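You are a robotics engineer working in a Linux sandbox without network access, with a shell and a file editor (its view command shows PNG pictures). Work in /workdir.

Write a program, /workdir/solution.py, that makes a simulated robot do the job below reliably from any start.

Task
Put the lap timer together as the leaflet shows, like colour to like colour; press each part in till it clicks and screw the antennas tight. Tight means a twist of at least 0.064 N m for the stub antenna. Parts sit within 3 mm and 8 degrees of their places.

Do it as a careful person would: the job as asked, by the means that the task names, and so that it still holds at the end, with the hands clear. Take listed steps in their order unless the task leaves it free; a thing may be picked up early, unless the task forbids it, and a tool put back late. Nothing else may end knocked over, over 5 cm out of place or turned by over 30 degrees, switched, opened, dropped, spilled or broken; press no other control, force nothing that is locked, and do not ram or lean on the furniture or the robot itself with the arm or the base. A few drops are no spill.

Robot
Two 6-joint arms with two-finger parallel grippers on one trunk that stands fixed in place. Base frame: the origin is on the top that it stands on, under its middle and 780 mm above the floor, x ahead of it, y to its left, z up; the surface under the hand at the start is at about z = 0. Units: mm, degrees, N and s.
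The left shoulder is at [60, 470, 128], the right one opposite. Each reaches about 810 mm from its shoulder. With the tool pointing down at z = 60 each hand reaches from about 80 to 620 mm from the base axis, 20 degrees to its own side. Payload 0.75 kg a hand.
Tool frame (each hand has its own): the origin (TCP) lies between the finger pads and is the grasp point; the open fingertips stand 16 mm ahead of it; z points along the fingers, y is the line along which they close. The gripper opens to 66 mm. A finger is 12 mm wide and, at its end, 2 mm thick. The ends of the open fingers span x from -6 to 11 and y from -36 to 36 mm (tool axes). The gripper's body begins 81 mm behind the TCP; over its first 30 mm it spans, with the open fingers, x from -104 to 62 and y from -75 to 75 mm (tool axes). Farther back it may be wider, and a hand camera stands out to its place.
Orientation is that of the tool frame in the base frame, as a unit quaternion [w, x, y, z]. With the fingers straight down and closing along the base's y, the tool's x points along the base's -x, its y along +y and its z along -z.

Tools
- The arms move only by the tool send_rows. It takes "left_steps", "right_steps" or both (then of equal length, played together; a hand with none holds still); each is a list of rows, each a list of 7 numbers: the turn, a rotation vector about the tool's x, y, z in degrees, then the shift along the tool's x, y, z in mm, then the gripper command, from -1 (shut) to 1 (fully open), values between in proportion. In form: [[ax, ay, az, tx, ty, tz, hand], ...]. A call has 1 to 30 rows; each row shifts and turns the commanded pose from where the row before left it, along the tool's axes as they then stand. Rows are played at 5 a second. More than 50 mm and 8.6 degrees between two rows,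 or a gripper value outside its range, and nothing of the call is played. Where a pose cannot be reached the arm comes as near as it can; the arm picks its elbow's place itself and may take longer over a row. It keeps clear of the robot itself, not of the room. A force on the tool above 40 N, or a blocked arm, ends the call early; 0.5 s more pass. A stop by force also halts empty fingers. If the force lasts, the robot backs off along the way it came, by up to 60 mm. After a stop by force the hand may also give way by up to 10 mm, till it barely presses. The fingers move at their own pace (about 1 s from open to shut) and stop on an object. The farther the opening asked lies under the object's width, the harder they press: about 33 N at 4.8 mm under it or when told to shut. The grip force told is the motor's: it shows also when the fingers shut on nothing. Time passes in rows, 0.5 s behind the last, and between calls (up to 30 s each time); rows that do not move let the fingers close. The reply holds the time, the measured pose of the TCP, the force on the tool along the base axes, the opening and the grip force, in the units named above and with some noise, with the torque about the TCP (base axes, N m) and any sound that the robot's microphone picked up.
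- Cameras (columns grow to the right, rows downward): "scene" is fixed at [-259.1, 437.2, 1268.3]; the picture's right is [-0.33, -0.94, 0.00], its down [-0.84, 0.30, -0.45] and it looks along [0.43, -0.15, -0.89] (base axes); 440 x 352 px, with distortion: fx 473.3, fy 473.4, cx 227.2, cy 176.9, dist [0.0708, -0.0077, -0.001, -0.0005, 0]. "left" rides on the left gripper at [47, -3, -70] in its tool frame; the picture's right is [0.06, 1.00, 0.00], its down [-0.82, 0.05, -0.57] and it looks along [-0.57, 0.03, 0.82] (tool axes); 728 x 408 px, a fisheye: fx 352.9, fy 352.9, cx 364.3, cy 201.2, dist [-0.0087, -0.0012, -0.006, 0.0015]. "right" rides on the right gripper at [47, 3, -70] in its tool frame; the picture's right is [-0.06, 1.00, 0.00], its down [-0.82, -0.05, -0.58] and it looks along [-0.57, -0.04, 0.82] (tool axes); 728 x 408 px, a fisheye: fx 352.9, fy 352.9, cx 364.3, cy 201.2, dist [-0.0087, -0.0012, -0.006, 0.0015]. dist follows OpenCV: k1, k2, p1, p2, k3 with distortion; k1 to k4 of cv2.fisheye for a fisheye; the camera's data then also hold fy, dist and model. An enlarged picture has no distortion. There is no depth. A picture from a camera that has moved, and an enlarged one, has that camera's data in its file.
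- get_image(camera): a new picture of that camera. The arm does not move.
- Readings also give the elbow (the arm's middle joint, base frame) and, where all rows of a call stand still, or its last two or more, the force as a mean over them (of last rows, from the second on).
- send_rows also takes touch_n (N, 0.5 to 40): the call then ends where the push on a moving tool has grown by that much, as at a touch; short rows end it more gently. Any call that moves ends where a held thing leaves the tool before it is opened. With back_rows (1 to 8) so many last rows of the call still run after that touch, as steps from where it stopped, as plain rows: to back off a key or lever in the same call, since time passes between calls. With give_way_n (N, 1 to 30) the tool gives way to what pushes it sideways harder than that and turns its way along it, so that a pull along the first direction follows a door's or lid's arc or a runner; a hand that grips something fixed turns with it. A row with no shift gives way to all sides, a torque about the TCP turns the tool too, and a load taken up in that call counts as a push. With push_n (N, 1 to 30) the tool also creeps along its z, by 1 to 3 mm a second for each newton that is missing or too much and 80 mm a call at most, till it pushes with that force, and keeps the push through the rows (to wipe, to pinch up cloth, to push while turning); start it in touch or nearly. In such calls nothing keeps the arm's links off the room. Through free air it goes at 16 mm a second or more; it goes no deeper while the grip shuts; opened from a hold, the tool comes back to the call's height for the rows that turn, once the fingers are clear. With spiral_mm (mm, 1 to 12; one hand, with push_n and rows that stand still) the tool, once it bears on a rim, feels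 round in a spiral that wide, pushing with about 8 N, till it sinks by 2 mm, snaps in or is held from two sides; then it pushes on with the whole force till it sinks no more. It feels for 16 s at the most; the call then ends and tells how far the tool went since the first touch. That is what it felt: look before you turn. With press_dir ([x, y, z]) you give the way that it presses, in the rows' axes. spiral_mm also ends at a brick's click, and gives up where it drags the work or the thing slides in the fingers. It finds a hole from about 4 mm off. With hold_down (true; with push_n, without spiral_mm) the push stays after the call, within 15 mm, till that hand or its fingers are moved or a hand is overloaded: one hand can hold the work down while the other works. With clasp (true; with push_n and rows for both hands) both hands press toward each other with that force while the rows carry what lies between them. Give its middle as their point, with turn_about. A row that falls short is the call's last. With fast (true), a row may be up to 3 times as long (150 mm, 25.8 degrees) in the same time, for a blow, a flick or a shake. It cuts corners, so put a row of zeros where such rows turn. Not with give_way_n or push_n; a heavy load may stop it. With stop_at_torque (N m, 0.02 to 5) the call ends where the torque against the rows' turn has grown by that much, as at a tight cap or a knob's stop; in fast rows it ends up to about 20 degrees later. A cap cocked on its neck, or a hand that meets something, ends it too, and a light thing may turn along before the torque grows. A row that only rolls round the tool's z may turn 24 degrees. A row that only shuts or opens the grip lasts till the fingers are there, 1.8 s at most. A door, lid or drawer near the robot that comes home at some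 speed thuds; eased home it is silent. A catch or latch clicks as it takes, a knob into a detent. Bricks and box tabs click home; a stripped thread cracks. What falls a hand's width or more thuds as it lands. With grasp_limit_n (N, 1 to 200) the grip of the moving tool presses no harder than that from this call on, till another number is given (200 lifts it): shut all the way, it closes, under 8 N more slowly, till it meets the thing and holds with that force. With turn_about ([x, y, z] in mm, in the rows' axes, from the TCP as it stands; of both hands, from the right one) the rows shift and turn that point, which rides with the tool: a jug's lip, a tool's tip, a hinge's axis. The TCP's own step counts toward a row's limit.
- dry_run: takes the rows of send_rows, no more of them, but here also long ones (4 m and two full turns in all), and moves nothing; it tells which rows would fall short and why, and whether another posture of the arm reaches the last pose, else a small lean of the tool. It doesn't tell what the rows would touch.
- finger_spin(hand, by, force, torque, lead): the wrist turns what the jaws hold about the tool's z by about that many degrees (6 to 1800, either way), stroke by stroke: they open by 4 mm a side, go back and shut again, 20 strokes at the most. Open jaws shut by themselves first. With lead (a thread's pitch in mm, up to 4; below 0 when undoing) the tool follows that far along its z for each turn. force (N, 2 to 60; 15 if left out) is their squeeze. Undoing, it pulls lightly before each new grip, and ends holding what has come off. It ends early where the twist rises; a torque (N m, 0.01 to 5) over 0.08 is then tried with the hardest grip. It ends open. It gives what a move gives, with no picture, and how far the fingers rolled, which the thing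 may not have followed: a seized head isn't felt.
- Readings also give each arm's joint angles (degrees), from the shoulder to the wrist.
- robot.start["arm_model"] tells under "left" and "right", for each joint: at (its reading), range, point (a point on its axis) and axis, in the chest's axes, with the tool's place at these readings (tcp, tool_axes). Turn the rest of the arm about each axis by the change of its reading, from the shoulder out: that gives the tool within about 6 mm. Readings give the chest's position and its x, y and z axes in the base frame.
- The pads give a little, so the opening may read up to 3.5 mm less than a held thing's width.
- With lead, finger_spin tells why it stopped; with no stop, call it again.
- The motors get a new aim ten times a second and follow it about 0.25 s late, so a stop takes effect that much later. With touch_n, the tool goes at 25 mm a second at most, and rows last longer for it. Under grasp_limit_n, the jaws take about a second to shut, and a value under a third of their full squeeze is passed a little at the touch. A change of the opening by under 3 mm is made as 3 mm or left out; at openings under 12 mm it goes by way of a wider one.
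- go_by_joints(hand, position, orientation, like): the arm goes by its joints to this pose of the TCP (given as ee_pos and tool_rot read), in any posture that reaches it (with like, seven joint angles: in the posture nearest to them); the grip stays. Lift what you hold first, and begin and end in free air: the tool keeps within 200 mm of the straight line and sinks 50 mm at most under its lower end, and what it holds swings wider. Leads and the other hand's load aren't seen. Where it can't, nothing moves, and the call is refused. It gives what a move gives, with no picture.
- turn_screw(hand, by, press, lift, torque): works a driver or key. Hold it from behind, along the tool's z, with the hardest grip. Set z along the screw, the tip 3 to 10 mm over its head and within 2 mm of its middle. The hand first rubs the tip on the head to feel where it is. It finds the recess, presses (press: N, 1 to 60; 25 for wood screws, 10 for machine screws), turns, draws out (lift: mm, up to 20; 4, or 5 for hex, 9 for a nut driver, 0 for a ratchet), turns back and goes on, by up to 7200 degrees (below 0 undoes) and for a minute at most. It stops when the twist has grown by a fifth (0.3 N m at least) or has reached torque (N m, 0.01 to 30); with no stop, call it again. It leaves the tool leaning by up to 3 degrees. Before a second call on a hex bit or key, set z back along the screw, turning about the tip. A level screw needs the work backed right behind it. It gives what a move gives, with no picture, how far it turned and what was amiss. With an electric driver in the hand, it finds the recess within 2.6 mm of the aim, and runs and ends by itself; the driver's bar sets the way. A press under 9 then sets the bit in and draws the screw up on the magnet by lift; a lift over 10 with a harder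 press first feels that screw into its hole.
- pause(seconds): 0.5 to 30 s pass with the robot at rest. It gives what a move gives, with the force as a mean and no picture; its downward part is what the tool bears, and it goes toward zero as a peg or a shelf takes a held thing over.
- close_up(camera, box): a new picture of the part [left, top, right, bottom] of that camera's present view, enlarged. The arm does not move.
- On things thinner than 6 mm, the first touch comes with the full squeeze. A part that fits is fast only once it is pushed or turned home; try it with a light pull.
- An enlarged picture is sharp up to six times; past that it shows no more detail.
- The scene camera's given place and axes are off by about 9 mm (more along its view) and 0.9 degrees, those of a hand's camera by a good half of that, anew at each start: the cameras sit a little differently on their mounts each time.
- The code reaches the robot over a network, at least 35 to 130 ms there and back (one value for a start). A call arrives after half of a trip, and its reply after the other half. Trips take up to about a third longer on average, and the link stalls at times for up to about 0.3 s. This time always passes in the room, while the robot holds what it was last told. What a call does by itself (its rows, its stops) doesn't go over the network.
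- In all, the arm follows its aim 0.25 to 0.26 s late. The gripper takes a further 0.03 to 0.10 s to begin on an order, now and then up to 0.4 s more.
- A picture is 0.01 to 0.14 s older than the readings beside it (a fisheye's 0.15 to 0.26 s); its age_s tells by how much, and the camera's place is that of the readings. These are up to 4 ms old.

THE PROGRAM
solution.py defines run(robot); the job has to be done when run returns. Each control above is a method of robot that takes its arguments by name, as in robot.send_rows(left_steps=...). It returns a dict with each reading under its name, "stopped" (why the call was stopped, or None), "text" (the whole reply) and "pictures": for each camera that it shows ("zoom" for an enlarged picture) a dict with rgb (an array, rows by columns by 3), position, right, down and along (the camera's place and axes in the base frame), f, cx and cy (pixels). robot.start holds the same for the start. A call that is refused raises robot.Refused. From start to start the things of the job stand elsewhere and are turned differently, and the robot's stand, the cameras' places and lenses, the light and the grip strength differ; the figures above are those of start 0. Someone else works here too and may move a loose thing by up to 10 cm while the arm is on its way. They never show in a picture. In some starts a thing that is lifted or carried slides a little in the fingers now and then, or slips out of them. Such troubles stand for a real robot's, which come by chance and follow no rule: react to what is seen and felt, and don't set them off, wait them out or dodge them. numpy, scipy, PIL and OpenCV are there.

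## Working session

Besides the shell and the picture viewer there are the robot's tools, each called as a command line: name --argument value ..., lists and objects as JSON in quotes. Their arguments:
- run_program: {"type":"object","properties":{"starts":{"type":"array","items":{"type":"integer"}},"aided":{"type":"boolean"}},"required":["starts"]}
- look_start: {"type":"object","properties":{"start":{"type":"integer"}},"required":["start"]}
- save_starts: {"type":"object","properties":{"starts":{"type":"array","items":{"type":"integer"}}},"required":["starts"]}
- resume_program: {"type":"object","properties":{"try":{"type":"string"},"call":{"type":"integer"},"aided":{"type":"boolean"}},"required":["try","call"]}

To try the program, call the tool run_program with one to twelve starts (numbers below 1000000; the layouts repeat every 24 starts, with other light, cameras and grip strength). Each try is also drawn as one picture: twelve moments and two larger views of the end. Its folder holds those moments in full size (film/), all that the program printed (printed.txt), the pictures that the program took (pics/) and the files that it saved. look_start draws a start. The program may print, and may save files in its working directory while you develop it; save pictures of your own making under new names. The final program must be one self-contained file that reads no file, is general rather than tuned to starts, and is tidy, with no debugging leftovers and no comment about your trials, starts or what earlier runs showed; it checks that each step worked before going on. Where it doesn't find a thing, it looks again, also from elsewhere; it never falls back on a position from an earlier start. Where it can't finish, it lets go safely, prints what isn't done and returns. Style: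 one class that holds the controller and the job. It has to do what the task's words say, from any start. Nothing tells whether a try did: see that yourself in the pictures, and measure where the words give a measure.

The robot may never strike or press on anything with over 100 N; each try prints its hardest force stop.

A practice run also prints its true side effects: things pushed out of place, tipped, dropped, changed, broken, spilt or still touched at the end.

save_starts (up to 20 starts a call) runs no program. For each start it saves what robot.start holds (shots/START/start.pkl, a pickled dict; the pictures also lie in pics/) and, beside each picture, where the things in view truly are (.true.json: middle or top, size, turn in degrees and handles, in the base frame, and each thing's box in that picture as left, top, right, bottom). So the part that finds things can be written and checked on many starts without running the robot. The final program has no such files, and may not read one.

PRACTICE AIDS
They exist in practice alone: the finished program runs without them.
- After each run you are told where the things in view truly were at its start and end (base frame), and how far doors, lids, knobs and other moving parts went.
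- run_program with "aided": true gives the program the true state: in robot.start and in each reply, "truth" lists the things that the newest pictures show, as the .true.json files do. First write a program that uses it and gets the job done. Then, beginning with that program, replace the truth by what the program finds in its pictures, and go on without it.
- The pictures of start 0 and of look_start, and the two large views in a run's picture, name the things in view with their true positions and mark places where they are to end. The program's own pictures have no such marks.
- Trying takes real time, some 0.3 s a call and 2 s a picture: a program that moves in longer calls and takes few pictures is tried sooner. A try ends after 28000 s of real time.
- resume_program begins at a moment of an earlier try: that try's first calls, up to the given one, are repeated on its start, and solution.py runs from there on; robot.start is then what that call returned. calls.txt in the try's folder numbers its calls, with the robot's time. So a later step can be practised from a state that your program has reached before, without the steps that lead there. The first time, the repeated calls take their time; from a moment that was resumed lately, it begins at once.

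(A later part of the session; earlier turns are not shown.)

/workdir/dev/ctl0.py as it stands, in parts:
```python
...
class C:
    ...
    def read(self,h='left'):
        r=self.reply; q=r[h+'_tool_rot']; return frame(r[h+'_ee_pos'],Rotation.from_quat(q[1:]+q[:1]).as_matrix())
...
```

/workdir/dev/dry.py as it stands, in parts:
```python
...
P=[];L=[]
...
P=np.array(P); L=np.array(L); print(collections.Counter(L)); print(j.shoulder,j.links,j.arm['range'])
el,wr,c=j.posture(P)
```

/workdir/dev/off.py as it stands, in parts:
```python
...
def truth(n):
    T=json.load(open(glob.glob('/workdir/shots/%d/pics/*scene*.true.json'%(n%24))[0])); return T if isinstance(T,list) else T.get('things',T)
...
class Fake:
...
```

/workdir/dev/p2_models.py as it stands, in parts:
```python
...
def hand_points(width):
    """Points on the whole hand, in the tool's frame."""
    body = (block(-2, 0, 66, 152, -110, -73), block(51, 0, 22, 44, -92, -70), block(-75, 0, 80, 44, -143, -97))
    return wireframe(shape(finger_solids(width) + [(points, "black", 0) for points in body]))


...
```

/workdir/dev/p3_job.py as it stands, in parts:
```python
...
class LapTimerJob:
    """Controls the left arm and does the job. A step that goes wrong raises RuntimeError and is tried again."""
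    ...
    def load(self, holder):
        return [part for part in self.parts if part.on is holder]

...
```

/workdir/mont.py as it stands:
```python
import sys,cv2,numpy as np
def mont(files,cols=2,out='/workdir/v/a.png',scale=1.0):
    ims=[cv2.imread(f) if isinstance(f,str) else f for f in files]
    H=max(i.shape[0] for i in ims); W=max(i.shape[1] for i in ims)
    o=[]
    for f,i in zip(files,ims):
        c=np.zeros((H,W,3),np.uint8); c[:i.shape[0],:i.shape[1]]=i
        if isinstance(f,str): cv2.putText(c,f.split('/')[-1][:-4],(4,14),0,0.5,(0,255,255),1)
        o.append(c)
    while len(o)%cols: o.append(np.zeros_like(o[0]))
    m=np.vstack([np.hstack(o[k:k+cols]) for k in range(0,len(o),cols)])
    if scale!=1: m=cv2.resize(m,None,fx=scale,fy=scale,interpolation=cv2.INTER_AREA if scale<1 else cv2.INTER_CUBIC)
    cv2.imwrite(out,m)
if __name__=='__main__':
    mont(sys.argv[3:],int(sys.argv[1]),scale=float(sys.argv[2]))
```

```bash
cd /workdir/dev && cat dbg.py off.py ed.py b.sh x2.py x4.py brief.sh l.sh show.py; ls /workdir /workdir/shots | head -80; nproc
```

```text
import pickle,time as _time,traceback
np.set_printoptions(precision=1,suppress=True,linewidth=200)
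_KNOWN=('time','left_mean','hardest','stops so','left_ee','left_tool','left_force','left_torque','left_width','left_grip','left_joint ','left_elbow','right','chest','left joints allow')
_out=open('dbg.txt','w',buffering=1)
def say(*a): print(*a,file=_out)
_wall={}; _t0=_time.time(); _fit=fit; _last=[None]; _all=[]
def fit(*a,**k):
    _last[0]=_fit(*a,**k); _all.append(_last[0]); return _last[0]
class Spy:
    def __init__(s,r): s.r=r; s.start=r.start; s.Refused=r.Refused; s.n=0; s.pic=None
    def __getattr__(s,k):
        def f(**kw):
            s.n+=1; t=_time.time(); o=getattr(s.r,k)(**kw); _wall[k]=_wall.get(k,0)+_time.time()-t
            if k=='close_up': s.pic=o['pictures']['zoom']
            elif k not in('dry_run','get_image'):
                e=[l for l in o['text'].split('\n') if not l.startswith(_KNOWN)]
                if e: say('   ! call',s.n,str(e).replace('; the commanded pose is now the measured one','').replace('the left tool went since the first touch','went').replace(' (left hand)','').replace("the force on the tool changed by as much as was asked; the commanded pose now lies on the row's line, as far along as the tool got",'touch').replace('it sank and bears again, or is held from two sides','sank'))
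            return o
        return f
class D(LapTimerJob):
    def __init__(s,robot,run=None,call=0):
        import os
        s.log=[]; s.touch=False; spy=Spy(robot)
        if run:
            p='/workdir/runs/'+run+'/start.pkl'
            spy.start=pickle.load(open(p if os.path.exists(p) else '/workdir/shots/%s/start.pkl'%run.split('start')[1],'rb'))
        pickle.dump(dict(spy.start),open('start.pkl','wb'))
        super().__init__(spy)
        if run: s.take_readings(robot.start); s.resume(run,call)
    def state(s,t=''):
        r=s.reply; say('  ',t,'#%d'%s.robot.n,'t',r['time'],'tool',twist(s.tool@DOWN),'F',r.get('left_mean force',r['left_force']),'T',r['left_torque'],'w',r['left_width'],'elb',r['left_elbow'][1])
    def look(s,box=NEAR):
        v=super().look(box); p=dict(s.robot.pic); p['rgb']=cv2.imencode('.jpg',p['rgb'][...,::-1],[1,97])[1]
        s.log.append(dict(pic=p,hold=s.hold,call=s.robot.n,read=s.read,lean=s.lean,rise=s.rise,mount=s.mount,gain=s.gain,width=s.width,q=s.reply['left_joint angles'],
            things=[(t.name,s.pose_of(t),'hand' if t.on is s.hand else t.on and t.on.name) for t in [s.base,s.rack,*s.parts,*s.room]]))
        return v
    def calibrate_mount(s):
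        o=super().calibrate_mount(); say('mount %.2f'%_last[0].score,twist(s.mount@inv(s.nominal_mount))); return o
    def locate(s,v,h,*a,**k):
        del _all[:]; o=super().locate(v,h,*a,**k); say('    p%d'%(len(s.log)-1),h.name,'%.2f %d'%(o,_last[0].count),twist(h.pose)[[0,1,5]],'lean',s.lean[:2],'rise %.1f'%s.rise,'' if len(_all)==1 else 'multi %.2f'%_all[0].score,'' if o>0.4 else 'FAILED'); return o
    def seek(s,v,i):
        t=_time.time(); o=super().seek(v,i); say('    p%d seek'%(len(s.log)-1),i.name,'%.2f'%o[0],None if o[1] is None else twist(o[1]),'%.0fs'%(_time.time()-t)); return o
    def sight(s,p,*a):
        s.rf=[]
        try: super().sight(p,*a)
        finally: say('    p%d sight'%(len(s.log)-1),' '.join('%.2f/%d'%(f.score,f.count) for f in s.rf[:1]+sorted(s.rf[1:],key=lambda f:-f.score)[:1]),None if p.pose is None else twist(p.pose))
    rf=[]
    def refit(s,*a):
        f=super().refit(*a); s.rf.append(f); return f
    def check_hold(s,v):
        h=s.hold; del _all[:]; o=super().check_hold(v); s.hs='%.2f %.2f/%d'%(_all[0].score,max(f.score for f in _all),len(_all))+(' SLID'+str(twist(inv(PINCH)@s.hold@inv(h)@PINCH)) if s.hold is not h else '')
        if not o: say('       held',s.hs,'FAILED')
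        return o
    def check_seat(s,p):
        o=super().check_seat(p); say('    seat %.2f %d'%(_last[0].score,_last[0].count),twist(p.pose),'off %.1f'%o); return o
    def stroke(s,*a):
        o=super().stroke(*a); say('    stroke',a[1:],'%.0f'%o[0],o[1],'w',s.sw,'T',s.st,twist(s.tool@DOWN)[:5]); return o
    def roll(s,*a,**k):
        o=super().roll(*a,**k); s.st=s.reply['left_torque']; s.sw=s.width; return o
    def move(s,g,*a,**k):
        if k.get('touching') and not s.touch: say('      peck from',(inv(s.mouth())@s.pose_of(s.held))[:3,3],'#%d'%s.robot.n)
        s.touch=k.get('touching')
        return super().move(g,*a,**k)
    def set_down(s):
        say('SET DOWN'); super().set_down()
    def gauge(s,*a,**k):
        o=super().gauge(*a,**k); h=s.held; say('       held',s.hs,twist(DOWN@h.pose),'miss',o); return o
    def choose_grip(s,p,*a,**k):
        t=_time.time(); g=super().choose_grip(p,*a,**k); say('   grip cost %.0f'%g.cost,'tool',twist(s.pose_of(p)@g.open@DOWN),'open',g.opening,'%.1fs'%(_time.time()-t)); return g
    def travel(s,g,*a,**k):
        t=_time.time(); o=super().travel(g,*a,**k); s.state('travelled %.0fs'%(_time.time()-t)); return o
    def set_grip(s,w,force=200):
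        super().set_grip(w,force)
        if w==0 and force==200: s.state('grip'); 
    def push(s,*a,**k):
        s.state('before'); o=super().push(*a,**k); s.state('pushed'); return o
    def install(s,p):
        say('=====',p.name,'#%d'%s.robot.n,'p%d'%len(s.log))
        try: return super().install(p)
        except RuntimeError as e: say('TROUBLE',e); raise
    def survey(s):
        super().survey(); say('room',[twist(t.pose)[[0,1,5]] for t in s.room[1:]])
    def truth(s,name):
        return [(t['centre'],t['yaw'],t['tilt'],t['foot_top_z']) for t in s.robot.get_image(camera='left').get('truth',[]) if name in t['name']]
    def go(s,f):
        try: f()
        except Exception: say(traceback.format_exc()); print(traceback.format_exc()[-150:])
        finally: pickle.dump(s.log,open('log.pkl','wb')); say('WALL %.0f'%(_time.time()-_t0),{k:round(v) for k,v in _wall.items()},'cpu %.0f'%_time.process_time(),'calls',s.robot.n,'pics',len(s.log),'t',s.reply['time'])
    def resume(s,run,call):
        log=pickle.load(open('/workdir/runs/'+run+'/log.pkl','rb')); k=max(i for i,l in enumerate(log) if l['call']<=call); l=log[k]; n=log[min(k+1,len(log)-1)]
        s.robot.n=call; s.lean,s.rise,s.mount,s.gain,s.hold=n['lean'],n['rise'],l['mount'],l['gain'],n['hold']; s.levels=[(s.read,s.lean,s.rise)]
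        s.room+=[wall(),leaflet()]; now=s.read; s.read=n['read']
        for it,(name,p,on) in zip([s.base,s.rack,*s.parts,*s.room],n['things']):
            s.put(it,p,dict(hand=s.hand,base=s.base,rack=s.rack).get(on) if p is not None else None); it.done=on=='base' and not it.threaded
        s.read=now; s.grip=-1.0 if s.held else s.width/33-1
"""offline harness: replays recorded survey pictures"""
import sys,pickle,json,glob,time
sys.path.insert(0,'/workdir')
from mont import mont
exec(''.join(open('/workdir/dev/'+f).read() for f in('p1_vision.py','p2_models.py','p3_job.py')))
np.set_printoptions(precision=1,suppress=True,linewidth=170)
def truth(n):
    T=json.load(open(glob.glob('/workdir/shots/%d/pics/*scene*.true.json'%(n%24))[0])); return T if isinstance(T,list) else T.get('things',T)
def picture(l): return dict(rgb=l['rgb'],right=l['told'][:3,0],down=l['told'][:3,1],along=l['told'][:3,2],position=l['told'][:3,3],f=l['f'],cx=l['centre'][0],cy=l['centre'][1])
class Fake:
    def __init__(s,n,log): s.start=pickle.load(open('/workdir/shots/%d/start.pkl'%n,'rb')); s.log=log; s.queue=[]
    def close_up(s,camera,box): return dict(pictures=dict(zoom=picture(s.log[s.queue.pop(0)])))
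def overlay(view,rgb,items,box=None,s=1,gain=1.3):
    x,y,w,h=box or (0,0,*view.size)
    im=cv2.resize(cv2.convertScaleAbs(rgb[y:y+h,x:x+w,::-1],alpha=gain),None,fx=s,fy=s,interpolation=cv2.INTER_CUBIC)
    for k,(M,p) in enumerate(items):
        m=outline(view,M,p,[t for i,t in enumerate(items) if i!=k])
        for q in (project(view,apply(p,m.points))-(x,y)+0.5)*s-0.5: cv2.circle(im,(int(q[0]*8),int(q[1]*8)),6,(255,255,0),-1,cv2.LINE_AA,3)
    return im
_logs={}
def getlog(run):
    if run not in _logs: _logs[run]=pickle.load(open(glob.glob('/workdir/runs/'+run+'*/log.pkl')[0],'rb'))
    return _logs[run]
def restore(run,i,state=None):
    """job, view, rgb as they were at look i (things as believed at look `state`)"""
    log=getlog(run); l=log[i]; j=LapTimerJob(Fake(0,[]))
    j.read,j.lean,j.rise,j.mount,j.gain,j.width=l['read'],l['lean'],l['rise'],l['mount'],l['gain'],l['width']
    j.hold=l.get('hold'); j.levels=[(j.read,j.lean,j.rise)]; j.reply=dict(j.reply); j.reply['left_joint angles']=l['q']
    T=log[i if state is None else state]['things']; items=[j.base,j.rack,*j.parts,*j.room]
    if len(T)>len(items): j.room+=[wall(),leaflet()]; items=[j.base,j.rack,*j.parts,*j.room]
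    for it,(n,p,on) in zip(items,T):
        on=dict(hand=j.hand,base=j.base,rack=j.rack).get(on)
        j.put(it,p,on if p is not None else None)
    rgb=np.ascontiguousarray(cv2.imdecode(l['pic']['rgb'],1)[...,::-1]); v=make_view(dict(l['pic'],rgb=rgb),j.gain)
    v.camera,v.fingers=j.tool@j.mount,shape(finger_solids(j.width)); return j,v,rgb
def draw(j,v,rgb,items,box=None,s=1,gain=1.3,label=''):
    x,y,w,h=box or (0,0,*v.size)
    im=cv2.resize(cv2.convertScaleAbs(rgb[y:y+h,x:x+w,::-1],alpha=gain),None,fx=s,fy=s,interpolation=cv2.INTER_CUBIC if s>=1 else cv2.INTER_AREA)
    for it in items:
        p=inv(v.camera)@j.pose_of(it); m=outline(v,j.whole(it),p,j.backdrop(v,it)); px=project(v,apply(p,m.points))
        if not len(px): continue
        o,st=match(v,m,px,2)
        for q,good in zip((px-(x,y)+0.5)*s-0.5,(st>0.5)&(abs(o)<1.5)): cv2.circle(im,(int(q[0]*8),int(q[1]*8)),6,(255,255,0) if good else (255,0,255),-1,cv2.LINE_AA,3)
    cv2.putText(im,label,(3,14),0,0.5,(0,255,255),1); return im
def sheet(ims,c=2):
    H=max(i.shape[0] for i in ims); W=max(i.shape[1] for i in ims); c=min(c,len(ims)); ims=list(ims)
    while len(ims)%c: ims.append(ims[0]*0)
    ims=[np.pad(i,((0,H-i.shape[0]),(0,W-i.shape[1]),(0,0))) for i in ims]
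    cv2.imwrite('/workdir/v/a.png',np.vstack([np.hstack(ims[k:k+c]) for k in range(0,len(ims),c)]))
def after(run,i,items=None,**k):
    """picture i with the outlines as they were believed after it had been used"""
    j,v,rgb=restore(run,i); j2,_,_=restore(run,i+1)
    j.lean,j.rise=j2.lean,j2.rise; j.base.pose=j2.base.pose; j.rack.pose=j2.rack.pose; v.camera=j.tool@j.mount
    if j2.held and j.held: j.held.pose=j2.held.pose
    return draw(j,v,rgb,items(j) if items else [j.base]+([j.held] if j.held else []),label='p%d'%i,**k)
def sub(f,a,b):
    s=open(f).read(); assert s.count(a)==1,(a,s.count(a)); open(f,'w').write(s.replace(a,b))
def method(name,text,f='p3_job.py'):
    """replace a whole method (or function when text is not indented)"""
    import re
    s=open(f).read(); ind='    ' if text.startswith('    ') or not text else ''
    m=re.search(r'^'+ind+r'def '+name+r'\(.*?(?=\n\n+'+ind+r'[^ \n]|\n\n\n|\Z)',s,re.S|re.M); assert m,name
    open(f,'w').write(s[:m.start()]+text.rstrip('\n')+s[m.end():] if text else s[:m.start()]+s[m.end()+2:])
#!/bin/bash
cd /workdir/dev; cat p1_vision.py p2_models.py p3_job.py dbg.py $1 > ../solution.py; python3 -m py_compile ../solution.py && echo built
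def run(robot):
    j=D(robot); j.go(j.run)
def run(robot):
    j=D(robot,'026_start3',417)
    def f():
        for part in j.parts:
            if not part.done: j.install(part)
    j.go(f)
#!/bin/bash
# brief.sh DIR: one line per part
awk '/^=====/{printf "\n%s %s %s %s:",$2,$3,$4,$5} /peck from/{gsub(/.*from/,""); gsub(/#.*/,""); gsub(/ +/," "); printf " P%s",$0; pk=1; next} pk&&/held/{h=$2; gsub(/.*miss/,""); gsub(/ +/," "); printf "->%s(%s)",$0,h; pk=0} /SLID/{printf " SLID"} /snap/{printf " snap"} /FAILED/{printf " F"} /    seat/{gsub(/ +/," "); printf "%s",$0} /TROUBLE/{printf " %s",$0} /stroke/{n=$0; sub(/.*\) /,"",n); sub(/ w .*/,"",n); sub(/ False/,"",n); sub(/ True/,"T",n); printf " %s",n} /SET DOWN/{printf " SETDOWN"} /Traceback/{printf " CRASH"} /limit|blocked|leant|left the tool|slip|thud|crack/{printf " [%s]",substr($0,4,90)}' $1/dbg.txt; echo
#!/bin/bash
grep -v '^  File\|^ *[a-z~]*\^\|~~\|^Traceback\|^    \(try\|return\|self\|raise\|if \|o=\|t=\|say\|turn\)' /workdir/runs/$1*/dbg.txt | tr -s ' ' | sed 's/\[ /[/g; s/ \]/]/g' | cut -c1-${2:-170}
"""show.py RUN p1 p2 ... [-s scale] [-c cols] [-b x y w h] [-raw]: logged looks with the believed outlines (state at the next look)"""
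from off import *
import argparse
A=argparse.ArgumentParser(); A.add_argument('run'); A.add_argument('p',type=int,nargs='+'); A.add_argument('-s',type=float,default=0.5); A.add_argument('-c',type=int,default=4)
A.add_argument('-b',type=int,nargs=4); A.add_argument('-raw',action='store_true'); a=A.parse_args()
log=pickle.load(open(glob.glob('/workdir/runs/'+a.run+'*/log.pkl')[0],'rb'))
ims=[]
for i in a.p:
    l=log[i]; rgb=cv2.imdecode(l['pic']['rgb'],1)[...,::-1]
    x,y,w,h=a.b or (0,0,rgb.shape[1],rgb.shape[0])
    im=cv2.resize(cv2.convertScaleAbs(rgb[y:y+h,x:x+w,::-1],alpha=1.3),None,fx=a.s,fy=a.s,interpolation=cv2.INTER_AREA if a.s<1 else cv2.INTER_CUBIC)
    if not a.raw:
        for pts,col in l.get('drawn',[]):
            for q in (pts-(x,y)+0.5)*a.s-0.5: cv2.circle(im,(int(q[0]*8),int(q[1]*8)),4,col,-1,cv2.LINE_AA,3)
    cv2.putText(im,'p%d'%i,(3,14),0,0.5,(0,255,255),1); ims.append(im)
H=max(i.shape[0] for i in ims); W=max(i.shape[1] for i in ims)
while len(ims)%min(a.c,len(ims)): ims.append(ims[0]*0)
ims=[np.pad(i,((0,H-i.shape[0]),(0,W-i.shape[1]),(0,0))) for i in ims]; c=min(a.c,len(ims))
cv2.imwrite('/workdir/v/a.png',np.vstack([np.hstack(ims[k:k+c]) for k in range(0,len(ims),c)])); print(rgb.shape)
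/workdir:
__pycache__
dev
mont.py
pics
runs
shots
solution.py
start0
t_list.py
v

/workdir/shots:
0
1
10
11
12
13
14
15
16
17
18
19
2
20
21
22
23
3
4
5
6
7
8
9
2
```

```bash
cd /workdir/dev && ./b.sh x2.py && python3 -c "
from off import *
T=truth(6)
for t in T: print(t)
" | cut -c1-330 | head -30
python3 -c "
from off import *
for n in range(24):
    T=truth(n)
    s=''
    for t in T:
        if any(k in t['name'] for k in ('beeper','cell','batter','buzz')): s+=' | %s %s y%.0f t%.0f z%s'%(t['name'][:8],np.round(t['centre']).astype(int).tolist(),t['yaw'],t['tilt'],np.round(t['foot_top_z']).astype(int).tolist())
    r=[t for t in T if 'rack' in t['name'] or 'tray' in t['name']]
    print(n,[ (np.round(t['centre'][:2]).astype(int).tolist(),round(t['yaw'])) for t in r],s)
"
```

```text
built
{'name': 'red receiver card', 'centre': [193.0, 42.0, 24.0], 'size': [26.0, 9.0, 39.0], 'yaw': -90.0, 'tilt': 0, 'foot_top_z': [5.0, 44.0], 'box': [218, 190, 226, 195]}
{'name': 'yellow receiver card', 'centre': [193.0, 134.0, 24.0], 'size': [26.0, 9.0, 39.0], 'yaw': -90.0, 'tilt': 0, 'foot_top_z': [5.0, 44.0], 'box': [192, 189, 200, 193]}
{'name': 'green receiver card', 'centre': [193.0, -4.0, 24.0], 'size': [26.0, 9.0, 39.0], 'yaw': -90.0, 'tilt': 0, 'foot_top_z': [5.0, 44.0], 'box': [232, 191, 240, 196]}
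{'name': 'blue receiver card', 'centre': [193.0, 88.0, 24.0], 'size': [26.0, 9.0, 39.0], 'yaw': -90.0, 'tilt': 0, 'foot_top_z': [5.0, 44.0], 'box': [206, 190, 214, 194]}
{'name': 'processor card', 'centre': [238.0, 107.0, 24.0], 'size': [58.0, 9.0, 38.0], 'yaw': -90.0, 'tilt': 0, 'foot_top_z': [5.0, 43.0], 'box': [197, 176, 214, 181]}
{'name': 'round beeper', 'centre': [249.0, 186.0, 11.0], 'size': [22.0, 22.0, 22.0], 'yaw': -178.0, 'tilt': 90, 'foot_top_z': [-3.0, 25.0], 'box': [180, 172, 187, 178]}
{'name': 'purple cell', 'centre': [177.0, 202.0, 9.0], 'size': [65.0, 18.0, 18.0], 'yaw': 113.0, 'tilt': 0, 'foot_top_z': [0.0, 18.0], 'box': [168, 190, 186, 200]}
{'name': 'purple cell', 'centre': [147.0, 70.0, 9.0], 'size': [65.0, 18.0, 18.0], 'yaw': -113.0, 'tilt': 0, 'foot_top_z': [0.0, 18.0], 'box': [204, 200, 223, 213]}
{'name': 'timer hood', 'centre': [232.0, 498.0, 32.0], 'size': [172.0, 114.0, 64.0], 'yaw': 94.0, 'tilt': 0, 'foot_top_z': [0.0, 64.0], 'box': [64, 155, 122, 191]}
{'name': 'stub antenna', 'centre': [353.0, 134.0, 39.0], 'size': [16.0, 16.0, 70.0], 'yaw': -90.0, 'tilt': 0, 'foot_top_z': [4.0, 74.0], 'box': [198, 141, 203, 151]}
{'name': 'stub antenna', 'centre': [353.0, 88.0, 39.0], 'size': [16.0, 16.0, 70.0], 'yaw': -90.0, 'tilt': 0, 'foot_top_z': [4.0, 74.0], 'box': [210, 143, 215, 152]}
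{'name': 'stub antenna', 'centre': [353.0, 42.0, 39.0], 'size': [16.0, 16.0, 70.0], 'yaw': -90.0, 'tilt': 0, 'foot_top_z': [4.0, 74.0], 'box': [224, 143, 229, 153]}
{'name': 'stub antenna', 'centre': [353.0, -4.0, 39.0], 'size': [16.0, 16.0, 70.0], 'yaw': -90.0, 'tilt': 0, 'foot_top_z': [4.0, 74.0], 'box': [237, 144, 242, 154]}
{'name': 'charger start key', 'centre': [501.0, -473.0, 42.0], 'handles': [[501.0, -473.0, 44.0]], 'moves': 'slides', 'axis': [0.0, 0.0, -1.0], 'now': -0.0, 'shut_open': [0.0, 2.0]}
{'name': 'charger mode dial', 'centre': [509.0, -534.0, 49.0], 'handles': [[509.0, -534.0, 50.0]], 'moves': 'turns', 'axis': [0.0, 0.0, -1.0], 'pivot': [509.0, -534.0, 42.0], 'now': 0.0, 'shut_open': [0.0, 270.0]}
{'name': "orange battery's plug", 'centre': [541.0, -534.0, 66.0], 'size': [17.0, 9.0, 20.0], 'yaw': -90.0, 'tilt': 0, 'foot_top_z': [56.0, 76.0]}
0 [([286, 69], -91)]  | round be [148, -3, 11] y21 t0 z[0, 22] | purple c [345, 155, 22] y111 t90 z[13, 31] | purple c [166, 174, 9] y-117 t0 z[0, 18] | flight b [367, -250, 19] y-90 t0 z[0, 38]
1 []  | round be [158, -29, 11] y-13 t0 z[0, 22] | purple c [446, 24, 9] y-39 t0 z[0, 18] | purple c [263, 94, 22] y-169 t0 z[13, 31]
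2 [([264, 75], -96)]  | round be [228, 28, 16] y-96 t0 z[5, 27] | purple c [428, 7, 9] y-37 t0 z[0, 18] | purple c [281, 25, 22] y-96 t0 z[13, 31]
3 [([272, 65], -90)]  | round be [173, 225, 11] y-142 t0 z[0, 22] | purple c [436, 25, 9] y46 t0 z[0, 18] | purple c [149, 311, 9] y-76 t0 z[0, 18] | flight b [367, -250, 19] y-90 t0 z[0, 38]
4 [([272, 65], -90)]  | round be [96, 246, 11] y-158 t0 z[0, 22] | purple c [399, 49, 9] y-88 t0 z[0, 18] | purple c [441, -27, 9] y-79 t0 z[0, 18]
5 [([323, 78], -94)]  | round be [222, 279, 11] y138 t0 z[0, 22] | purple c [438, 0, 9] y72 t0 z[0, 18] | purple c [199, 160, 9] y62 t22 z[-3, 21]
6 []  | round be [249, 186, 11] y-178 t90 z[-3, 25] | purple c [177, 202, 9] y113 t0 z[0, 18] | purple c [147, 70, 9] y-113 t0 z[0, 18] | orange b [541, -534, 66] y-90 t0 z[56, 76]
7 [([236, 85], -94)]  | round be [422, 69, 11] y-178 t0 z[0, 22] | purple c [158, 318, 9] y110 t0 z[0, 18] | purple c [397, 136, 9] y-101 t0 z[0, 18] | flight b [367, -250, 19] y-90 t0 z[0, 38]
8 []  | round be [240, 15, 16] y-90 t0 z[5, 27] | purple c [186, 178, 9] y-175 t0 z[0, 18] | purple c [152, 8, 9] y78 t0 z[0, 18]
9 [([284, 71], -88)]  | round be [165, 247, 11] y121 t0 z[0, 22] | purple c [446, 8, 9] y-175 t0 z[0, 18] | purple c [355, -36, 9] y1 t22 z[-3, 21] | flight b [367, -250, 19] y-90 t0 z[0, 38]
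10 []  | round be [155, 71, 11] y-9 t0 z[0, 22] | purple c [163, 259, 9] y156 t0 z[0, 18] | purple c [307, 28, 22] y-96 t0 z[13, 31]
11 [([301, 87], -92)]  | round be [170, 61, 11] y-95 t90 z[-2, 24] | purple c [451, 11, 9] y-57 t0 z[0, 18] | purple c [156, 208, 9] y-58 t0 z[0, 18] | flight b [367, -250, 19] y-90 t0 z[0, 38]
12 []  | round be [493, 49, 11] y167 t0 z[0, 22] | purple c [288, 123, 22] y-97 t0 z[13, 31] | purple c [291, -35, 18] y-83 t17 z[0, 37]
13 [([289, 76], -89)]  | round be [150, -13, 11] y143 t0 z[0, 22] | purple c [401, 63, 9] y-88 t0 z[0, 18] | purple c [288, 111, 22] y90 t6 z[12, 32] | flight b [367, -250, 19] y-90 t0 z[0, 38]
14 [([272, 65], -90)]  | round be [147, 84, 11] y4 t0 z[0, 22] | purple c [154, 185, 9] y179 t0 z[0, 18] | purple c [231, -44, 18] y93 t17 z[0, 37]
15 [([272, 65], -90)]  | round be [411, 256, 11] y37 t0 z[0, 22] | purple c [146, -28, 9] y-62 t0 z[0, 18] | purple c [414, 26, 9] y84 t0 z[0, 18]
16 [([260, 81], -89)]  | round be [501, 73, 11] y114 t0 z[0, 22] | purple c [400, 153, 9] y-101 t0 z[0, 18] | purple c [168, 212, 9] y-167 t0 z[0, 18]
17 [([272, 65], -90)]  | round be [240, 15, 16] y-90 t0 z[5, 27] | purple c [270, 138, 22] y-87 t0 z[13, 31] | purple c [410, 0, 9] y-157 t0 z[0, 18] | flight b [367, -250, 19] y-90 t0 z[0, 38]
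18 []  | round be [410, 228, 11] y167 t0 z[0, 22] | purple c [149, 267, 9] y40 t0 z[0, 18] | purple c [309, -53, 9] y174 t68 z[-3, 21]
19 [([322, 65], -90)]  | round be [470, 43, 11] y-174 t0 z[0, 22] | purple c [194, 119, 9] y-103 t45 z[-4, 22] | purple c [459, 167, 9] y98 t0 z[0, 18] | flight b [417, -250, 19] y-90 t0 z[0, 38]
20 []  | round be [526, 30, 11] y121 t0 z[0, 22] | purple c [253, 139, 22] y-89 t0 z[13, 31] | purple c [255, 43, 22] y-89 t0 z[13, 31]
21 [([285, 76], -87)]  | round be [154, 234, 11] y70 t0 z[0, 22] | purple c [442, 24, 9] y-99 t0 z[0, 18] | purple c [156, 94, 9] y-91 t0 z[0, 18] | flight b [367, -250, 19] y-90 t0 z[0, 38]
22 [([340, 85], -92)]  | round be [564, 86, 11] y-19 t0 z[0, 22] | purple c [335, 413, 9] y-33 t0 z[0, 18] | purple c [199, 109, 9] y79 t0 z[0, 18]
23 []  | round be [201, 23, 16] y-86 t0 z[5, 27] | purple c [266, 23, 22] y-36 t0 z[13, 31] | purple c [402, 139, 9] y79 t0 z[0, 18]
```

```bash
cd /workdir/dev && cat dry.py x5.py; ls ../runs | tail -20; ls ../runs/034_start34; cat ../runs/034_start34/printed.txt | head; grep -h "grip cost" ../runs/034_start{26,29,37,33,32}/dbg.txt | tr -s ' ' | awk '{printf "%s/%s ", $3,$NF} END{print ""}'
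```

```text
from off import *
import re,collections
D=[x for s in (1,2,3) for x in pickle.load(open('/workdir/runs/035_start%d/dry.pkl'%s,'rb'))]
def verdict(n,r):
    t=r['text']
    m=re.search(r'row %d: ([^;]*); short by ([\d.]+) mm and ([\d.]+)'%n,t)
    return (m.group(1),float(m.group(2)),float(m.group(3))) if m else ('ok',0,0)
j=LapTimerJob(Fake(1,[])); S0=frame((300,280,200),(0,0,-30))@DOWN
P=[];L=[]
for g,n,r in D:
    poses=j.line(S0,g,40)
    if len(poses)>31: poses=poses[np.linspace(0,len(poses)-1,31).round().astype(int)]
    if len(poses)-1!=n: continue
    t=r['text']; m=re.search(r'\(row (\d+): ([^;]*); short by ([\d.]+) mm and ([\d.]+)',t)
    if t.startswith('every'): P+=[poses[-1]]; L+=['ok']
    elif m:
        k=int(m.group(1)); P+=[poses[k-1],poses[k]]; L+=['ok',m.group(2)[:30]]
    else: print(t[:100])
P=np.array(P); L=np.array(L); print(collections.Counter(L)); print(j.shoulder,j.links,j.arm['range'])
el,wr,c=j.posture(P)
def run(robot):
    j=D(robot); j.park_right_arm(); j.move(frame((300,280,200),(0,0,-30))@DOWN)
    rng=np.random.default_rng(int(abs(robot.start['left_ee_pos'][0]*1000+robot.start['left_force'][0]*10+_time.time()*1000))%100000); out=[]; t=_time.time()
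    while _time.time()-t<240:
        p=(rng.uniform(40,520),rng.uniform(-160,600),rng.choice([20,50,100,160])); a=rng.uniform(0,2*np.pi); s=rng.uniform(0,55)
        g=frame(p,(s*np.cos(a),s*np.sin(a),0))@spin(rng.uniform(-180,180))@DOWN
        el,w,c=j.posture(g[None])
        if norm(w[0]-j.shoulder)>660: continue
        if norm(w[0,:2])>330 and w[0,0]>200 and rng.random()<0.5: continue
        poses=j.line(j.read,g,40)
        if len(poses)>31: poses=poses[np.linspace(0,len(poses)-1,31).round().astype(int)]
        try: r=robot.dry_run(left_steps=j.rows(poses))
        except robot.Refused as e: r=dict(text='REFUSED '+str(e))
        out.append((g,len(poses)-1,{k:v for k,v in r.items() if k!='pictures'}))
    pickle.dump(out,open('dry.pkl','wb')); print(len(out))
032_start3
033_start24
033_start31
033_start36
033_start46
034_start25
034_start26
034_start27
034_start28
034_start29
034_start30
034_start32
034_start33
034_start34
034_start35
034_start37
034_start38
035_start1
035_start2
035_start3
calls.txt
dbg.txt
film
film.png
log.pkl
pics
printed.txt
solution.py
start.pkl
Trouble: the beeper is not where it was.
Trouble: the hand did not get to the beeper.
Trouble: the beeper is not where it was.
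Trouble: the hand did not get to the beeper.
Trouble: the beeper is not where it was.
Trouble: the beeper is not where it was.
Not fitted: beeper, cell, cell, hood, antenna, antenna, antenna, antenna.
17/0.7s 2/0.2s 21/0.2s 2/0.3s 1/0.3s 2/1.1s 22/0.9s 24/0.9s 31/0.4s 20/0.5s 31/0.5s 6/0.8s 10/1.2s 0/1.0s 0/1.1s 0/1.1s 0/1.2s 1/0.1s 4/0.2s 3/0.2s 2/0.1s 1/0.2s 2/1.1s 3/1.2s 55/0.4s 21/0.4s 155/0.4s 203/0.6s 206/0.3s 213/1.2s 210/0.4s 214/0.4s 216/0.5s 178/0.7s 213/0.4s 215/0.4s 196/0.5s 208/0.5s 1/0.4s 3/0.2s 3/0.2s 3/0.1s 1/0.1s 58/1.4s 40/1.6s 8/0.5s 14/0.4s 16/0.4s 17/0.4s 242/0.4s 246/0.4s 233/0.5s 232/0.5s 240/0.5s 331/0.4s 215/0.5s 281/0.6s 258/0.4s 342/0.4s 276/0.4s 313/0.4s 2/0.2s 3/0.2s 15/0.2s 2/0.2s 1/0.2s 2/1.0s 2/1.2s 183/0.4s 266/0.4s 268/0.7s 272/0.4s 251/0.4s 389/1.0s 255/0.6s 261/0.6s 267/0.3s 308/0.3s 292/0.4s 60/0.4s 4/0.1s 5/0.3s 19/0.2s 2/0.2s 1/0.3s 2/0.9s 24/1.3s 139/0.5s 314/0.4s 204/0.4s 243/0.4s 136/0.4s 251/0.4s 134/0.6s 256/0.6s 154/0.4s 244/0.3s 203/0.6s 236/0.5s 
```

```bash
cd /workdir/dev && python3 -c "
from off import *
j=LapTimerJob(Fake(0,[]))
print(j.shoulder,j.links)
for k,v in j.arm.items(): print(k,v)
"; ./l.sh 034_start37 150 | sed -n '/===== cell/,$p' | head -70
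```

```text
[ 60. 470. 128.] [305.9 300.  199.7]
at [16.88, -13.23, 0.0, 98.98, -0.11, 95.09, 16.7]
range [[-175.0, 175.0], [-104.0, 70.0], [0.0, 0.0], [2.0, 178.0], [-175.0, 175.0], [-105.0, 126.0], [-175.0, 175.0]]
point [[60.0, 470.0, -48.0], [60.0, 470.0, 0.0], [60.0, 470.0, 0.0], [49.8, 473.1, 305.7], [240.6, 415.2, 320.5], [336.1, 386.2, 327.9], [334.7, 386.9, 223.2]]
axis [[0.0, 0.0, -1.0], [0.2904, 0.9569, 0.0], [0.0, 0.0, 0.0], [0.2904, 0.9569, 0.0], [-0.9543, 0.2896, -0.0741], [0.2903, 0.9569, 0.0019], [0.0135, -0.0061, 0.9999]]
slides [False, False, False, False, False, False, False]
tcp [333.5, 387.4, 128.2]
tool_axes [[-0.9999, 0.0021, 0.0127], [0.0022, 1.0, 0.006], [-0.0127, 0.0061, -0.9999]]
===== cell #221 p59
 grip cost 8 tool [287.5 110.1 34.4 0.2 -0.1 -91.5] open 40 0.5s
 travelled 6s #223 t 306.4 tool [291.1 111.2 129.7 0.2 -1.1 -90.3] F [-3.28, 5.56, -0.83] T [-0.05, 0.01, 0.05] w 40.3 elb 355.0
 p59 seek cell 0.94 [288.2 112.8 21.5 0.1 1. 178.8] 0s
 grip cost 14 tool [288.2 111.9 32.5 -0.5 -0.5 -91.2] open 40 0.4s
 travelled 3s #225 t 308.9 tool [290.1 111.6 88.7 0. -0.8 -91.4] F [0.23, -0.36, 2.74] T [0.19, 0.06, -0.03] w 40.3 elb 345.0
 p60 sight 0.14/353 None
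TROUBLE the cell is not where it was
===== cell #227 p61
 travelled 3s #228 t 314.1 tool [288.1 113.8 199.3 -0.3 0.4 -35.2] F [0.97, -1.47, -3.69] T [-0.22, -0.02, -0.04] w 65.9 elb 363.1
 p61 base 0.65 365 [288. 296.8 -0.8] lean [-1.3 -0.5] rise 1.3 
 p61 rack 0.72 676 [288.7 78.7 -0.2] lean [-1.3 -0.6] rise 1.0 
 p61 seek cell 0.94 [244.7 98.9 21.3 0.2 -0.5 -109.2] 0s
 grip cost 16 tool [245.6 98.6 32.3 -0.2 -0.4 -19.2] open 40 0.4s
 travelled 3s #230 t 317.2 tool [246.7 97.7 126.6 -1.3 -1.5 -18.7] F [1.51, -3.17, 1.61] T [0.15, 0.14, 0.03] w 40.0 elb 357.9
 p62 seek cell 0.90 [245.7 98.9 21.3 1.3 -1.2 -109.5] 0s
 grip cost 17 tool [244.5 99.3 32.3 -2.2 -0. 160.5] open 40 0.4s
 travelled 7s #232 t 323.7 tool [245.3 97.8 91.8 -3. 0.5 160.8] F [0.11, 0.5, 2.01] T [0.1, 0.14, 0.01] w 40.0 elb 348.0
 p63 sight 0.89/356 [245.1 100.7 22.9 2.6 -3.1 -109.4]
 p64 sight 0.85/453 [245. 101.2 23.2 2.9 -3.5 -109.5]
 p65 sight 0.77/542 [244.8 101.6 23.1 2.8 -3.4 -109.4]
 p66 sight 0.77/547 [244.5 101.6 23.1 2.6 -3.2 -109.4]
 p67 sight 0.76/546 [244.9 101.5 23.2 2.7 -3.2 -109.4]
 grip #247 t 338.1 tool [243.2 102. 34. -5. 0.5 160.4] F [1.48, -3.28, -0.04] T [-0.03, 0.07, 0.04] w 17.0 elb 330.8
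 travelled 11s #251 t 346.4 tool [237.9 331.9 77.6 -0.2 0.6 -90.7] F [0.58, 0.28, 2.0] T [0.07, 0.2, 0.02] w 17.0 elb 486.9
 p68 base 0.68 161 [285.8 297.3 -1.2] lean [-1.4 -0.5] rise 0.4 
 held 0.67 0.68/13 [-3.3 -0.1 -10.9 0.4 0.4 89.9] miss [1.3 -2.1 28.8]
 p69 base 0.64 149 [285.7 297.3 -1.3] lean [-1.3 -0.5] rise 0.5 
 held 0.67 0.69/13 [-3.3 -0. -10.9 0.3 0.3 90.] miss [-1.4 0.8 12.9]
 p70 base 0.59 140 [285.6 297.3 -1.3] lean [-1.4 -0.6] rise 0.5 multi 0.59 
 held 0.69 0.69/13 [-3.3 -0. -10.9 0.4 0.4 90.1] miss [-0.2 -0.1 6.3]
 peck from [0.1 -2.8 3.9] #260
 p71 base 0.55 133 [285.4 297.4 -1.3] lean [-1.2 -0.6] rise 0.4 multi 0.55 
 held 0.71 0.71/13 [-3.3 -0. -10.9 0.5 0.5 90.1] miss [-1. 0.9 -4.6]
 before #264 t 363.1 tool [233.8 335.2 43.9 -0.5 -0.5 -91.4] F [-2.5, 1.1, -0.8] T [-0.2, -0.15, 0.05] w 17.0 elb 476.1
 ! call 265 ['heard: snap', "stopped in row 20: touch"]
 pushed #266 t 370.5 tool [236.8 334.5 30.6 -0.2 -2.1 -91.4] F [-2.67, 1.92, 3.46] T [-0.15, -0.12, 0.0] w 17.0 elb 471.0
 p72 base 0.64 230 [285.6 296.9 -1.3] lean [-1.3 -0.4] rise 0.3 
 seat 0.98 306 [-51.4 39.6 24.4 2.9 -0. 0.] off 1.0
===== cell #270 p73
 grip cost 242 tool [396.3 63.1 20.6 5.6 -6.8 -90.] open 40 0.4s
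 travelled 6s #273 t 381.6 tool [387.9 63. 107. 5.7 -7.5 -89.9] F [-0.09, -0.5, 2.79] T [0.11, 0.18, 0.03] w 40.0 elb 301.9
 p73 seek cell 0.82 [400.7 62.3 4.5 1.3 -0.1 1.4] 0s
 grip cost 246 tool [399.2 61. 15.3 7.5 -5.2 -88.5] open 40 0.4s
 travelled 4s #277 t 386.0 tool [397.5 57. 92.9 7.7 -8.2 -88.2] F [3.41, -2.58, 21.12] T [0.15, 0.57, 0.0] w 39.0 elb 293.1
 p74 sight 0.90/349 [401. 63.4 5.6 1.6 -0.1 1.4]
 ! call 279 ['stopped in row 7: the force on the tool passed its limit at 42 N (the readings are from after the stop)']
TROUBLE the arm met something on its way
===== cell #280 p75
 grip cost 233 tool [399.4 62. 16.5 7.7 -5. -88.5] open 40 0.5s
 travelled 4s #282 t 392.4 tool [389.3 61.4 99.6 7.6 -4.5 -88.4] F [-1.85, 2.55, 1.0] T [-0.14, -0.14, -0.02] w 40.0 elb 290.9
 p75 seek cell 0.76 [400.9 62.8 5.4 1.4 0.2 1.4] 0s
 grip cost 232 tool [399.4 61.5 16.2 7.3 -5. -88.5] open 40 0.5s
 travelled 4s #286 t 397.0 tool [393.9 56.3 79.1 7. -5.6 -88.5] F [0.04, -0.1, 2.9] T [0.15, 0.14, 0.02] w 40.0 elb 286.9
 p76 sight 0.85/372 [400.7 63.5 5.9 0.9 0.2 1.3]
 p77 sight 0.78/463 [400.8 63.7 4.6 -0.4 0.2 0.3]
 ! call 292 ['stopped in row 4: the force on the tool passed its limit at 45 N (the readings are from after the stop)']
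TROUBLE the arm met something on its way
===== cell #293 p78
 grip cost 240 tool [399.4 62.8 15.5 5.8 -6.5 -89.5] open 40 0.5s
 travelled 6s #296 t 409.3 tool [388.7 62.6 105.7 5.5 -7.3 -89.6] F [0.82, -0.73, 2.5] T [0.15, 0.21, 0.04] w 40.0 elb 301.0
 p78 seek cell 0.94 [413. 62.1 4. 0.8 -1.8 0.2] 0s
 grip cost 331 tool [411.1 61. 14.8 8.3 -7. -89.6] open 40 0.4s
 travelled 6s #300 t 413.8 tool [417. 62.9 91.2 9.3 -10.1 -89.4] F [4.15, -1.29, 20.26] T [0.28, 0.49, -0.01] w 39.0 elb 295.0
 p79 sight 0.85/346 [412.3 64. 8.8 5.5 -1.8 0.6]
 p80 sight 0.94/472 [412.6 64.1 7.7 1.8 -1.8 0.5]
 ! call 305 ['stopped in row 4: the force on the tool passed its limit at 40 N (the readings are from after the stop)']
TROUBLE the arm met something on its way
===== cell #306 p81
 grip cost 215 tool [410.7 62.8 18.5 9.1 -6.2 -89.4] open 40 0.5s
```

```bash
cd /workdir/dev && cat > dry2.py <<'E'
exec(open('dry.py').read())
H=hand_points(66); pts=np.einsum("nij,pj->npi",P[:,:3,:3],H)+P[:,None,:3,3]
rad=norm(pts[:,:,:2]-j.shoulder[:2],axis=2).min(1); side=(wr-j.shoulder)[:,:2]@(0.974,0.225)
trunk=norm(pts[:,:,:2],axis=2).min(1)
body=np.array(['body' in l for l in L]); ok=L=='ok'
o=np.argsort(side)
print('side: body', np.sort(side[body&(rad>125)]).round(0))
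print('side: ok', np.sort(side[ok])[:40].round(0))
print('rad: body',np.sort(rad[body&(side>15)]).round(0))
print('rad: ok',np.sort(rad[ok])[:40].round(0))
print('trunk ok',np.sort(trunk[ok])[:20].round(0))
m=body&(rad>125)
for i in np.nonzero(m)[0][np.argsort(-side[m])][:14]: print(side[i].round(), wr[i], P[i,:3,3], 'trunk',trunk[i].round(), 'rad',rad[i].round(),'el',el[i])
print()
for i in np.nonzero(ok)[0][np.argsort(side[ok])][:14]: print(side[i].round(), wr[i], P[i,:3,3], 'trunk',trunk[i].round(), 'rad',rad[i].round(),'el',el[i])
E
python3 dry2.py; python3 - <<'E'
import pickle
D=pickle.load(open('/workdir/runs/035_start1/dry.pkl','rb'))
for g,n,r in D:
    if 'body' in r['text']: print(r['text'][:600]); break
E
```

```text
Counter({np.str_('ok'): 1841, np.str_("the arm would meet the robot's"): 659, np.str_('joint 6 at its end (1 is at th'): 74, np.str_('the arm is stretched'): 56, np.str_('joint 5 at its end (1 is at th'): 28, np.str_('joint 2 at its end (1 is at th'): 17, np.str_("the arm can't take that pose f"): 8, np.str_('joint 2, 6 at its end (1 is at'): 2, np.str_('joint 2, 3 at its end (1 is at'): 1})
[ 60.1 470.  128. ] [305.9 300.  199.7] [[-175.0, 175.0], [-104.0, 70.0], [0.0, 0.0], [2.0, 178.0], [-175.0, 175.0], [-105.0, 126.0], [-175.0, 175.0]]
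side: body []
side: ok [-3. -2. -2. -1. -1. -1. -1. -1. -1. -1. -1. -1. -1. -0. -0. -0. -0. -0. -0. -0. -0.  0.  0.  0.  0.  0.  1.  1.  1.  1.  1.  1.  1.  1.  1.  1.  1.  1.  1.  1.]
rad: body []
rad: ok [ 1.  1.  1.  2.  2.  2.  2.  2.  2.  3.  3.  3.  3.  4.  4.  4.  6.  6.  6.  7.  7.  7.  7.  8.  8.  8.  8.  8.  9.  9.  9. 10. 10. 11. 11. 12. 13. 13. 14. 14.]
trunk ok [32. 41. 45. 46. 48. 51. 51. 54. 54. 54. 55. 56. 56. 58. 58. 58. 59. 60. 60. 60.]

-3.0 [112.9 228.8 281.4] [183. 213.  95.] trunk 169.0 rad 203.0 el [ 57.6 481.2 433.7]
-2.0 [ 81.2 367.8 271. ] [170.  336.1  95. ] trunk 294.0 rad 79.0 el [ 24.6 642.2 378.3]
-2.0 [109.9 244.  251.1] [147.3 344.5  82.6] trunk 204.0 rad 103.0 el [ 58.7 476.4 433.8]
-1.0 [116.8 218.3 231.3] [ 65.  77. 100.] trunk 70.0 rad 209.0 el [ 67.8 435.9 431.9]
-1.0 [126.5 176.1 263.1] [124.9 179.1  63.4] trunk 141.0 rad 217.0 el [ 71.5 419.6 429.5]
-1.0 [143.6 103.2 313.3] [203.1 148.  128. ] trunk 151.0 rad 278.0 el [ 81.3 377.1 418.6]
-1.0 [116.1 222.6 154.3] [249.8 285.7  20. ] trunk 212.0 rad 183.0 el [ 83.4 367.1 415.1]
-1.0 [123.8 189.5 287.9] [179.  297.7 129.4] trunk 242.0 rad 157.0 el [ 65.6 445.6 432.8]
-1.0 [121.3 200.3 285.5] [197.4 162.8 104.7] trunk 131.0 rad 245.0 el [ 63.6 454.8 433.5]
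-1.0 [175.8 -35.  197.2] [  91.5 -140.3   50. ] trunk 78.0 rad 495.0 el [114.2 234.  314.9]
-1.0 [101.7 286.4 369.4] [157.3 289.7 177.6] trunk 194.0 rad 117.0 el [ 36.2 575.8 414. ]
-1.0 [116.  224.3 310.6] [175.4 231.  120. ] trunk 208.0 rad 176.0 el [ 55.2 491.3 433.1]
-1.0 [ 94.6 317.4 213.7] [119.1 222.   40. ] trunk 204.0 rad 101.0 el [ 48.6 520.7 429.4]
-0.0 [120.3 207.1 365.1] [194.8 231.1 181.3] trunk 174.0 rad 204.0 el [ 55.1 491.9 433. ]
left hand would fall short: row 6, 7, 8, 9, 10 (row 6: the arm would meet the robot's body; short by 8.0 mm and 2.0 degrees; no clear posture reaches the last pose from here)
```

```bash
cd /workdir/dev && sed -i "s/'body' in l/'robot' in l/" dry2.py && cat >> dry2.py <<'E'
print('----')
zs=pts[:,:,2]; r=norm(pts[:,:,:2]-j.shoulder[:2],axis=2)
for top in (130,180,250,350):
    d=np.where(zs<top,r,np.hypot(r,zs-top)).min(1)
    m=side>12
    print(top,'body',np.percentile(d[body&m],[0,50,80,90,95,99,100]).round(),'n',(body&m).sum(),'ok',np.percentile(d[ok&m],[0,1,5,10,20]).round())
d=np.where(zs<180,r,np.hypot(r,zs-180)).min(1)
m=body&(side>12)
for i in np.nonzero(m)[0][np.argsort(-d[m])][:14]: print(d[i].round(),side[i].round(), wr[i], P[i,:3,3], 'trunk',trunk[i].round(),'el',el[i],'span',norm(wr[i]-j.shoulder).round())
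m=body&(d>130)
print(np.percentile(side[m],[0,10,50,90,95,99,100]).round())
E
python3 dry2.py | sed -n '/----/,$p'
```

```text
----
130 body [ 15.  57.  76.  85.  93. 103. 114.] n 219 ok [ 25.  42.  58.  70. 108.]
180 body [  1.  46.  68.  84.  90.  98. 105.] n 219 ok [  2.  20.  41.  59. 100.]
250 body [  1.  43.  68.  83.  90.  98. 105.] n 219 ok [ 1.  7. 36. 56. 96.]
350 body [  1.  43.  68.  83.  90.  98. 105.] n 219 ok [ 1.  6. 35. 55. 96.]
105.0 73.0 [185.8 250.5 195.6] [172.6 381.8  45.7] trunk 315.0 el [ 91.2 415.8 427.4] span 262.0
104.0 244.0 [326.9 397.6 156.1] [192.9 456.   20. ] trunk 416.0 el [173.4 439.3 410.4] span 278.0
98.0 195.0 [263.6 453.8 253.8] [200.7 437.1  65. ] trunk 415.0 el [ 22.7 473.  431.6] span 240.0
97.0 197.0 [272.9 425.5 210.9] [203.5 486.5  33.8] trunk 396.0 el [ 76.  466.7 433.4] span 233.0
95.0 219.0 [286.2 463.3 256.6] [189.9 429.1  85. ] trunk 434.0 el [ 44.  470.5 433.4] span 260.0
95.0 14.0 [133.2 216.9 197.3] [ 84.3 342.5  50. ] trunk 229.0 el [ 79.3 403.5 425.9] span 272.0
94.0 68.0 [152.1 375.1 201.8] [231.1 399.2  20. ] trunk 349.0 el [ 13.8 517.8 426.5] span 151.0
93.0 48.0 [143.6 321.9 195.3] [221.5 377.5  20. ] trunk 270.0 el [ 54.2 480.5 433.6] span 183.0
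92.0 176.0 [255.4 407.1 267.2] [173.1 422.1  85.9] trunk 382.0 el [ 15.7 484.3 430.3] span 248.0
92.0 105.0 [185.3 393.5 247.6] [210.4 408.   50. ] trunk 360.0 el [-26.1 522.7 416.7] span 189.0
91.0 80.0 [182.2 298.8 263.6] [148.1 369.6  80. ] trunk 311.0 el [ 37.8 501.3 431.4] span 250.0
90.0 96.0 [120.3 636.8 250.2] [233.3 548.7 111.1] trunk 534.0 el [ 38.  408.8 426.9] span 215.0
89.0 83.0 [114.5 601.2 352.2] [166.4 585.1 160. ] trunk 543.0 el [  0.6 326.5 391.5] span 265.0
89.0 60.0 [146.9 361.6 243.7] [146.4 312.9  50. ] trunk 283.0 el [ -7.3 554.2 414.2] span 181.0
[-41. -21.  -8.  -1.   1.   2.   3.]
```

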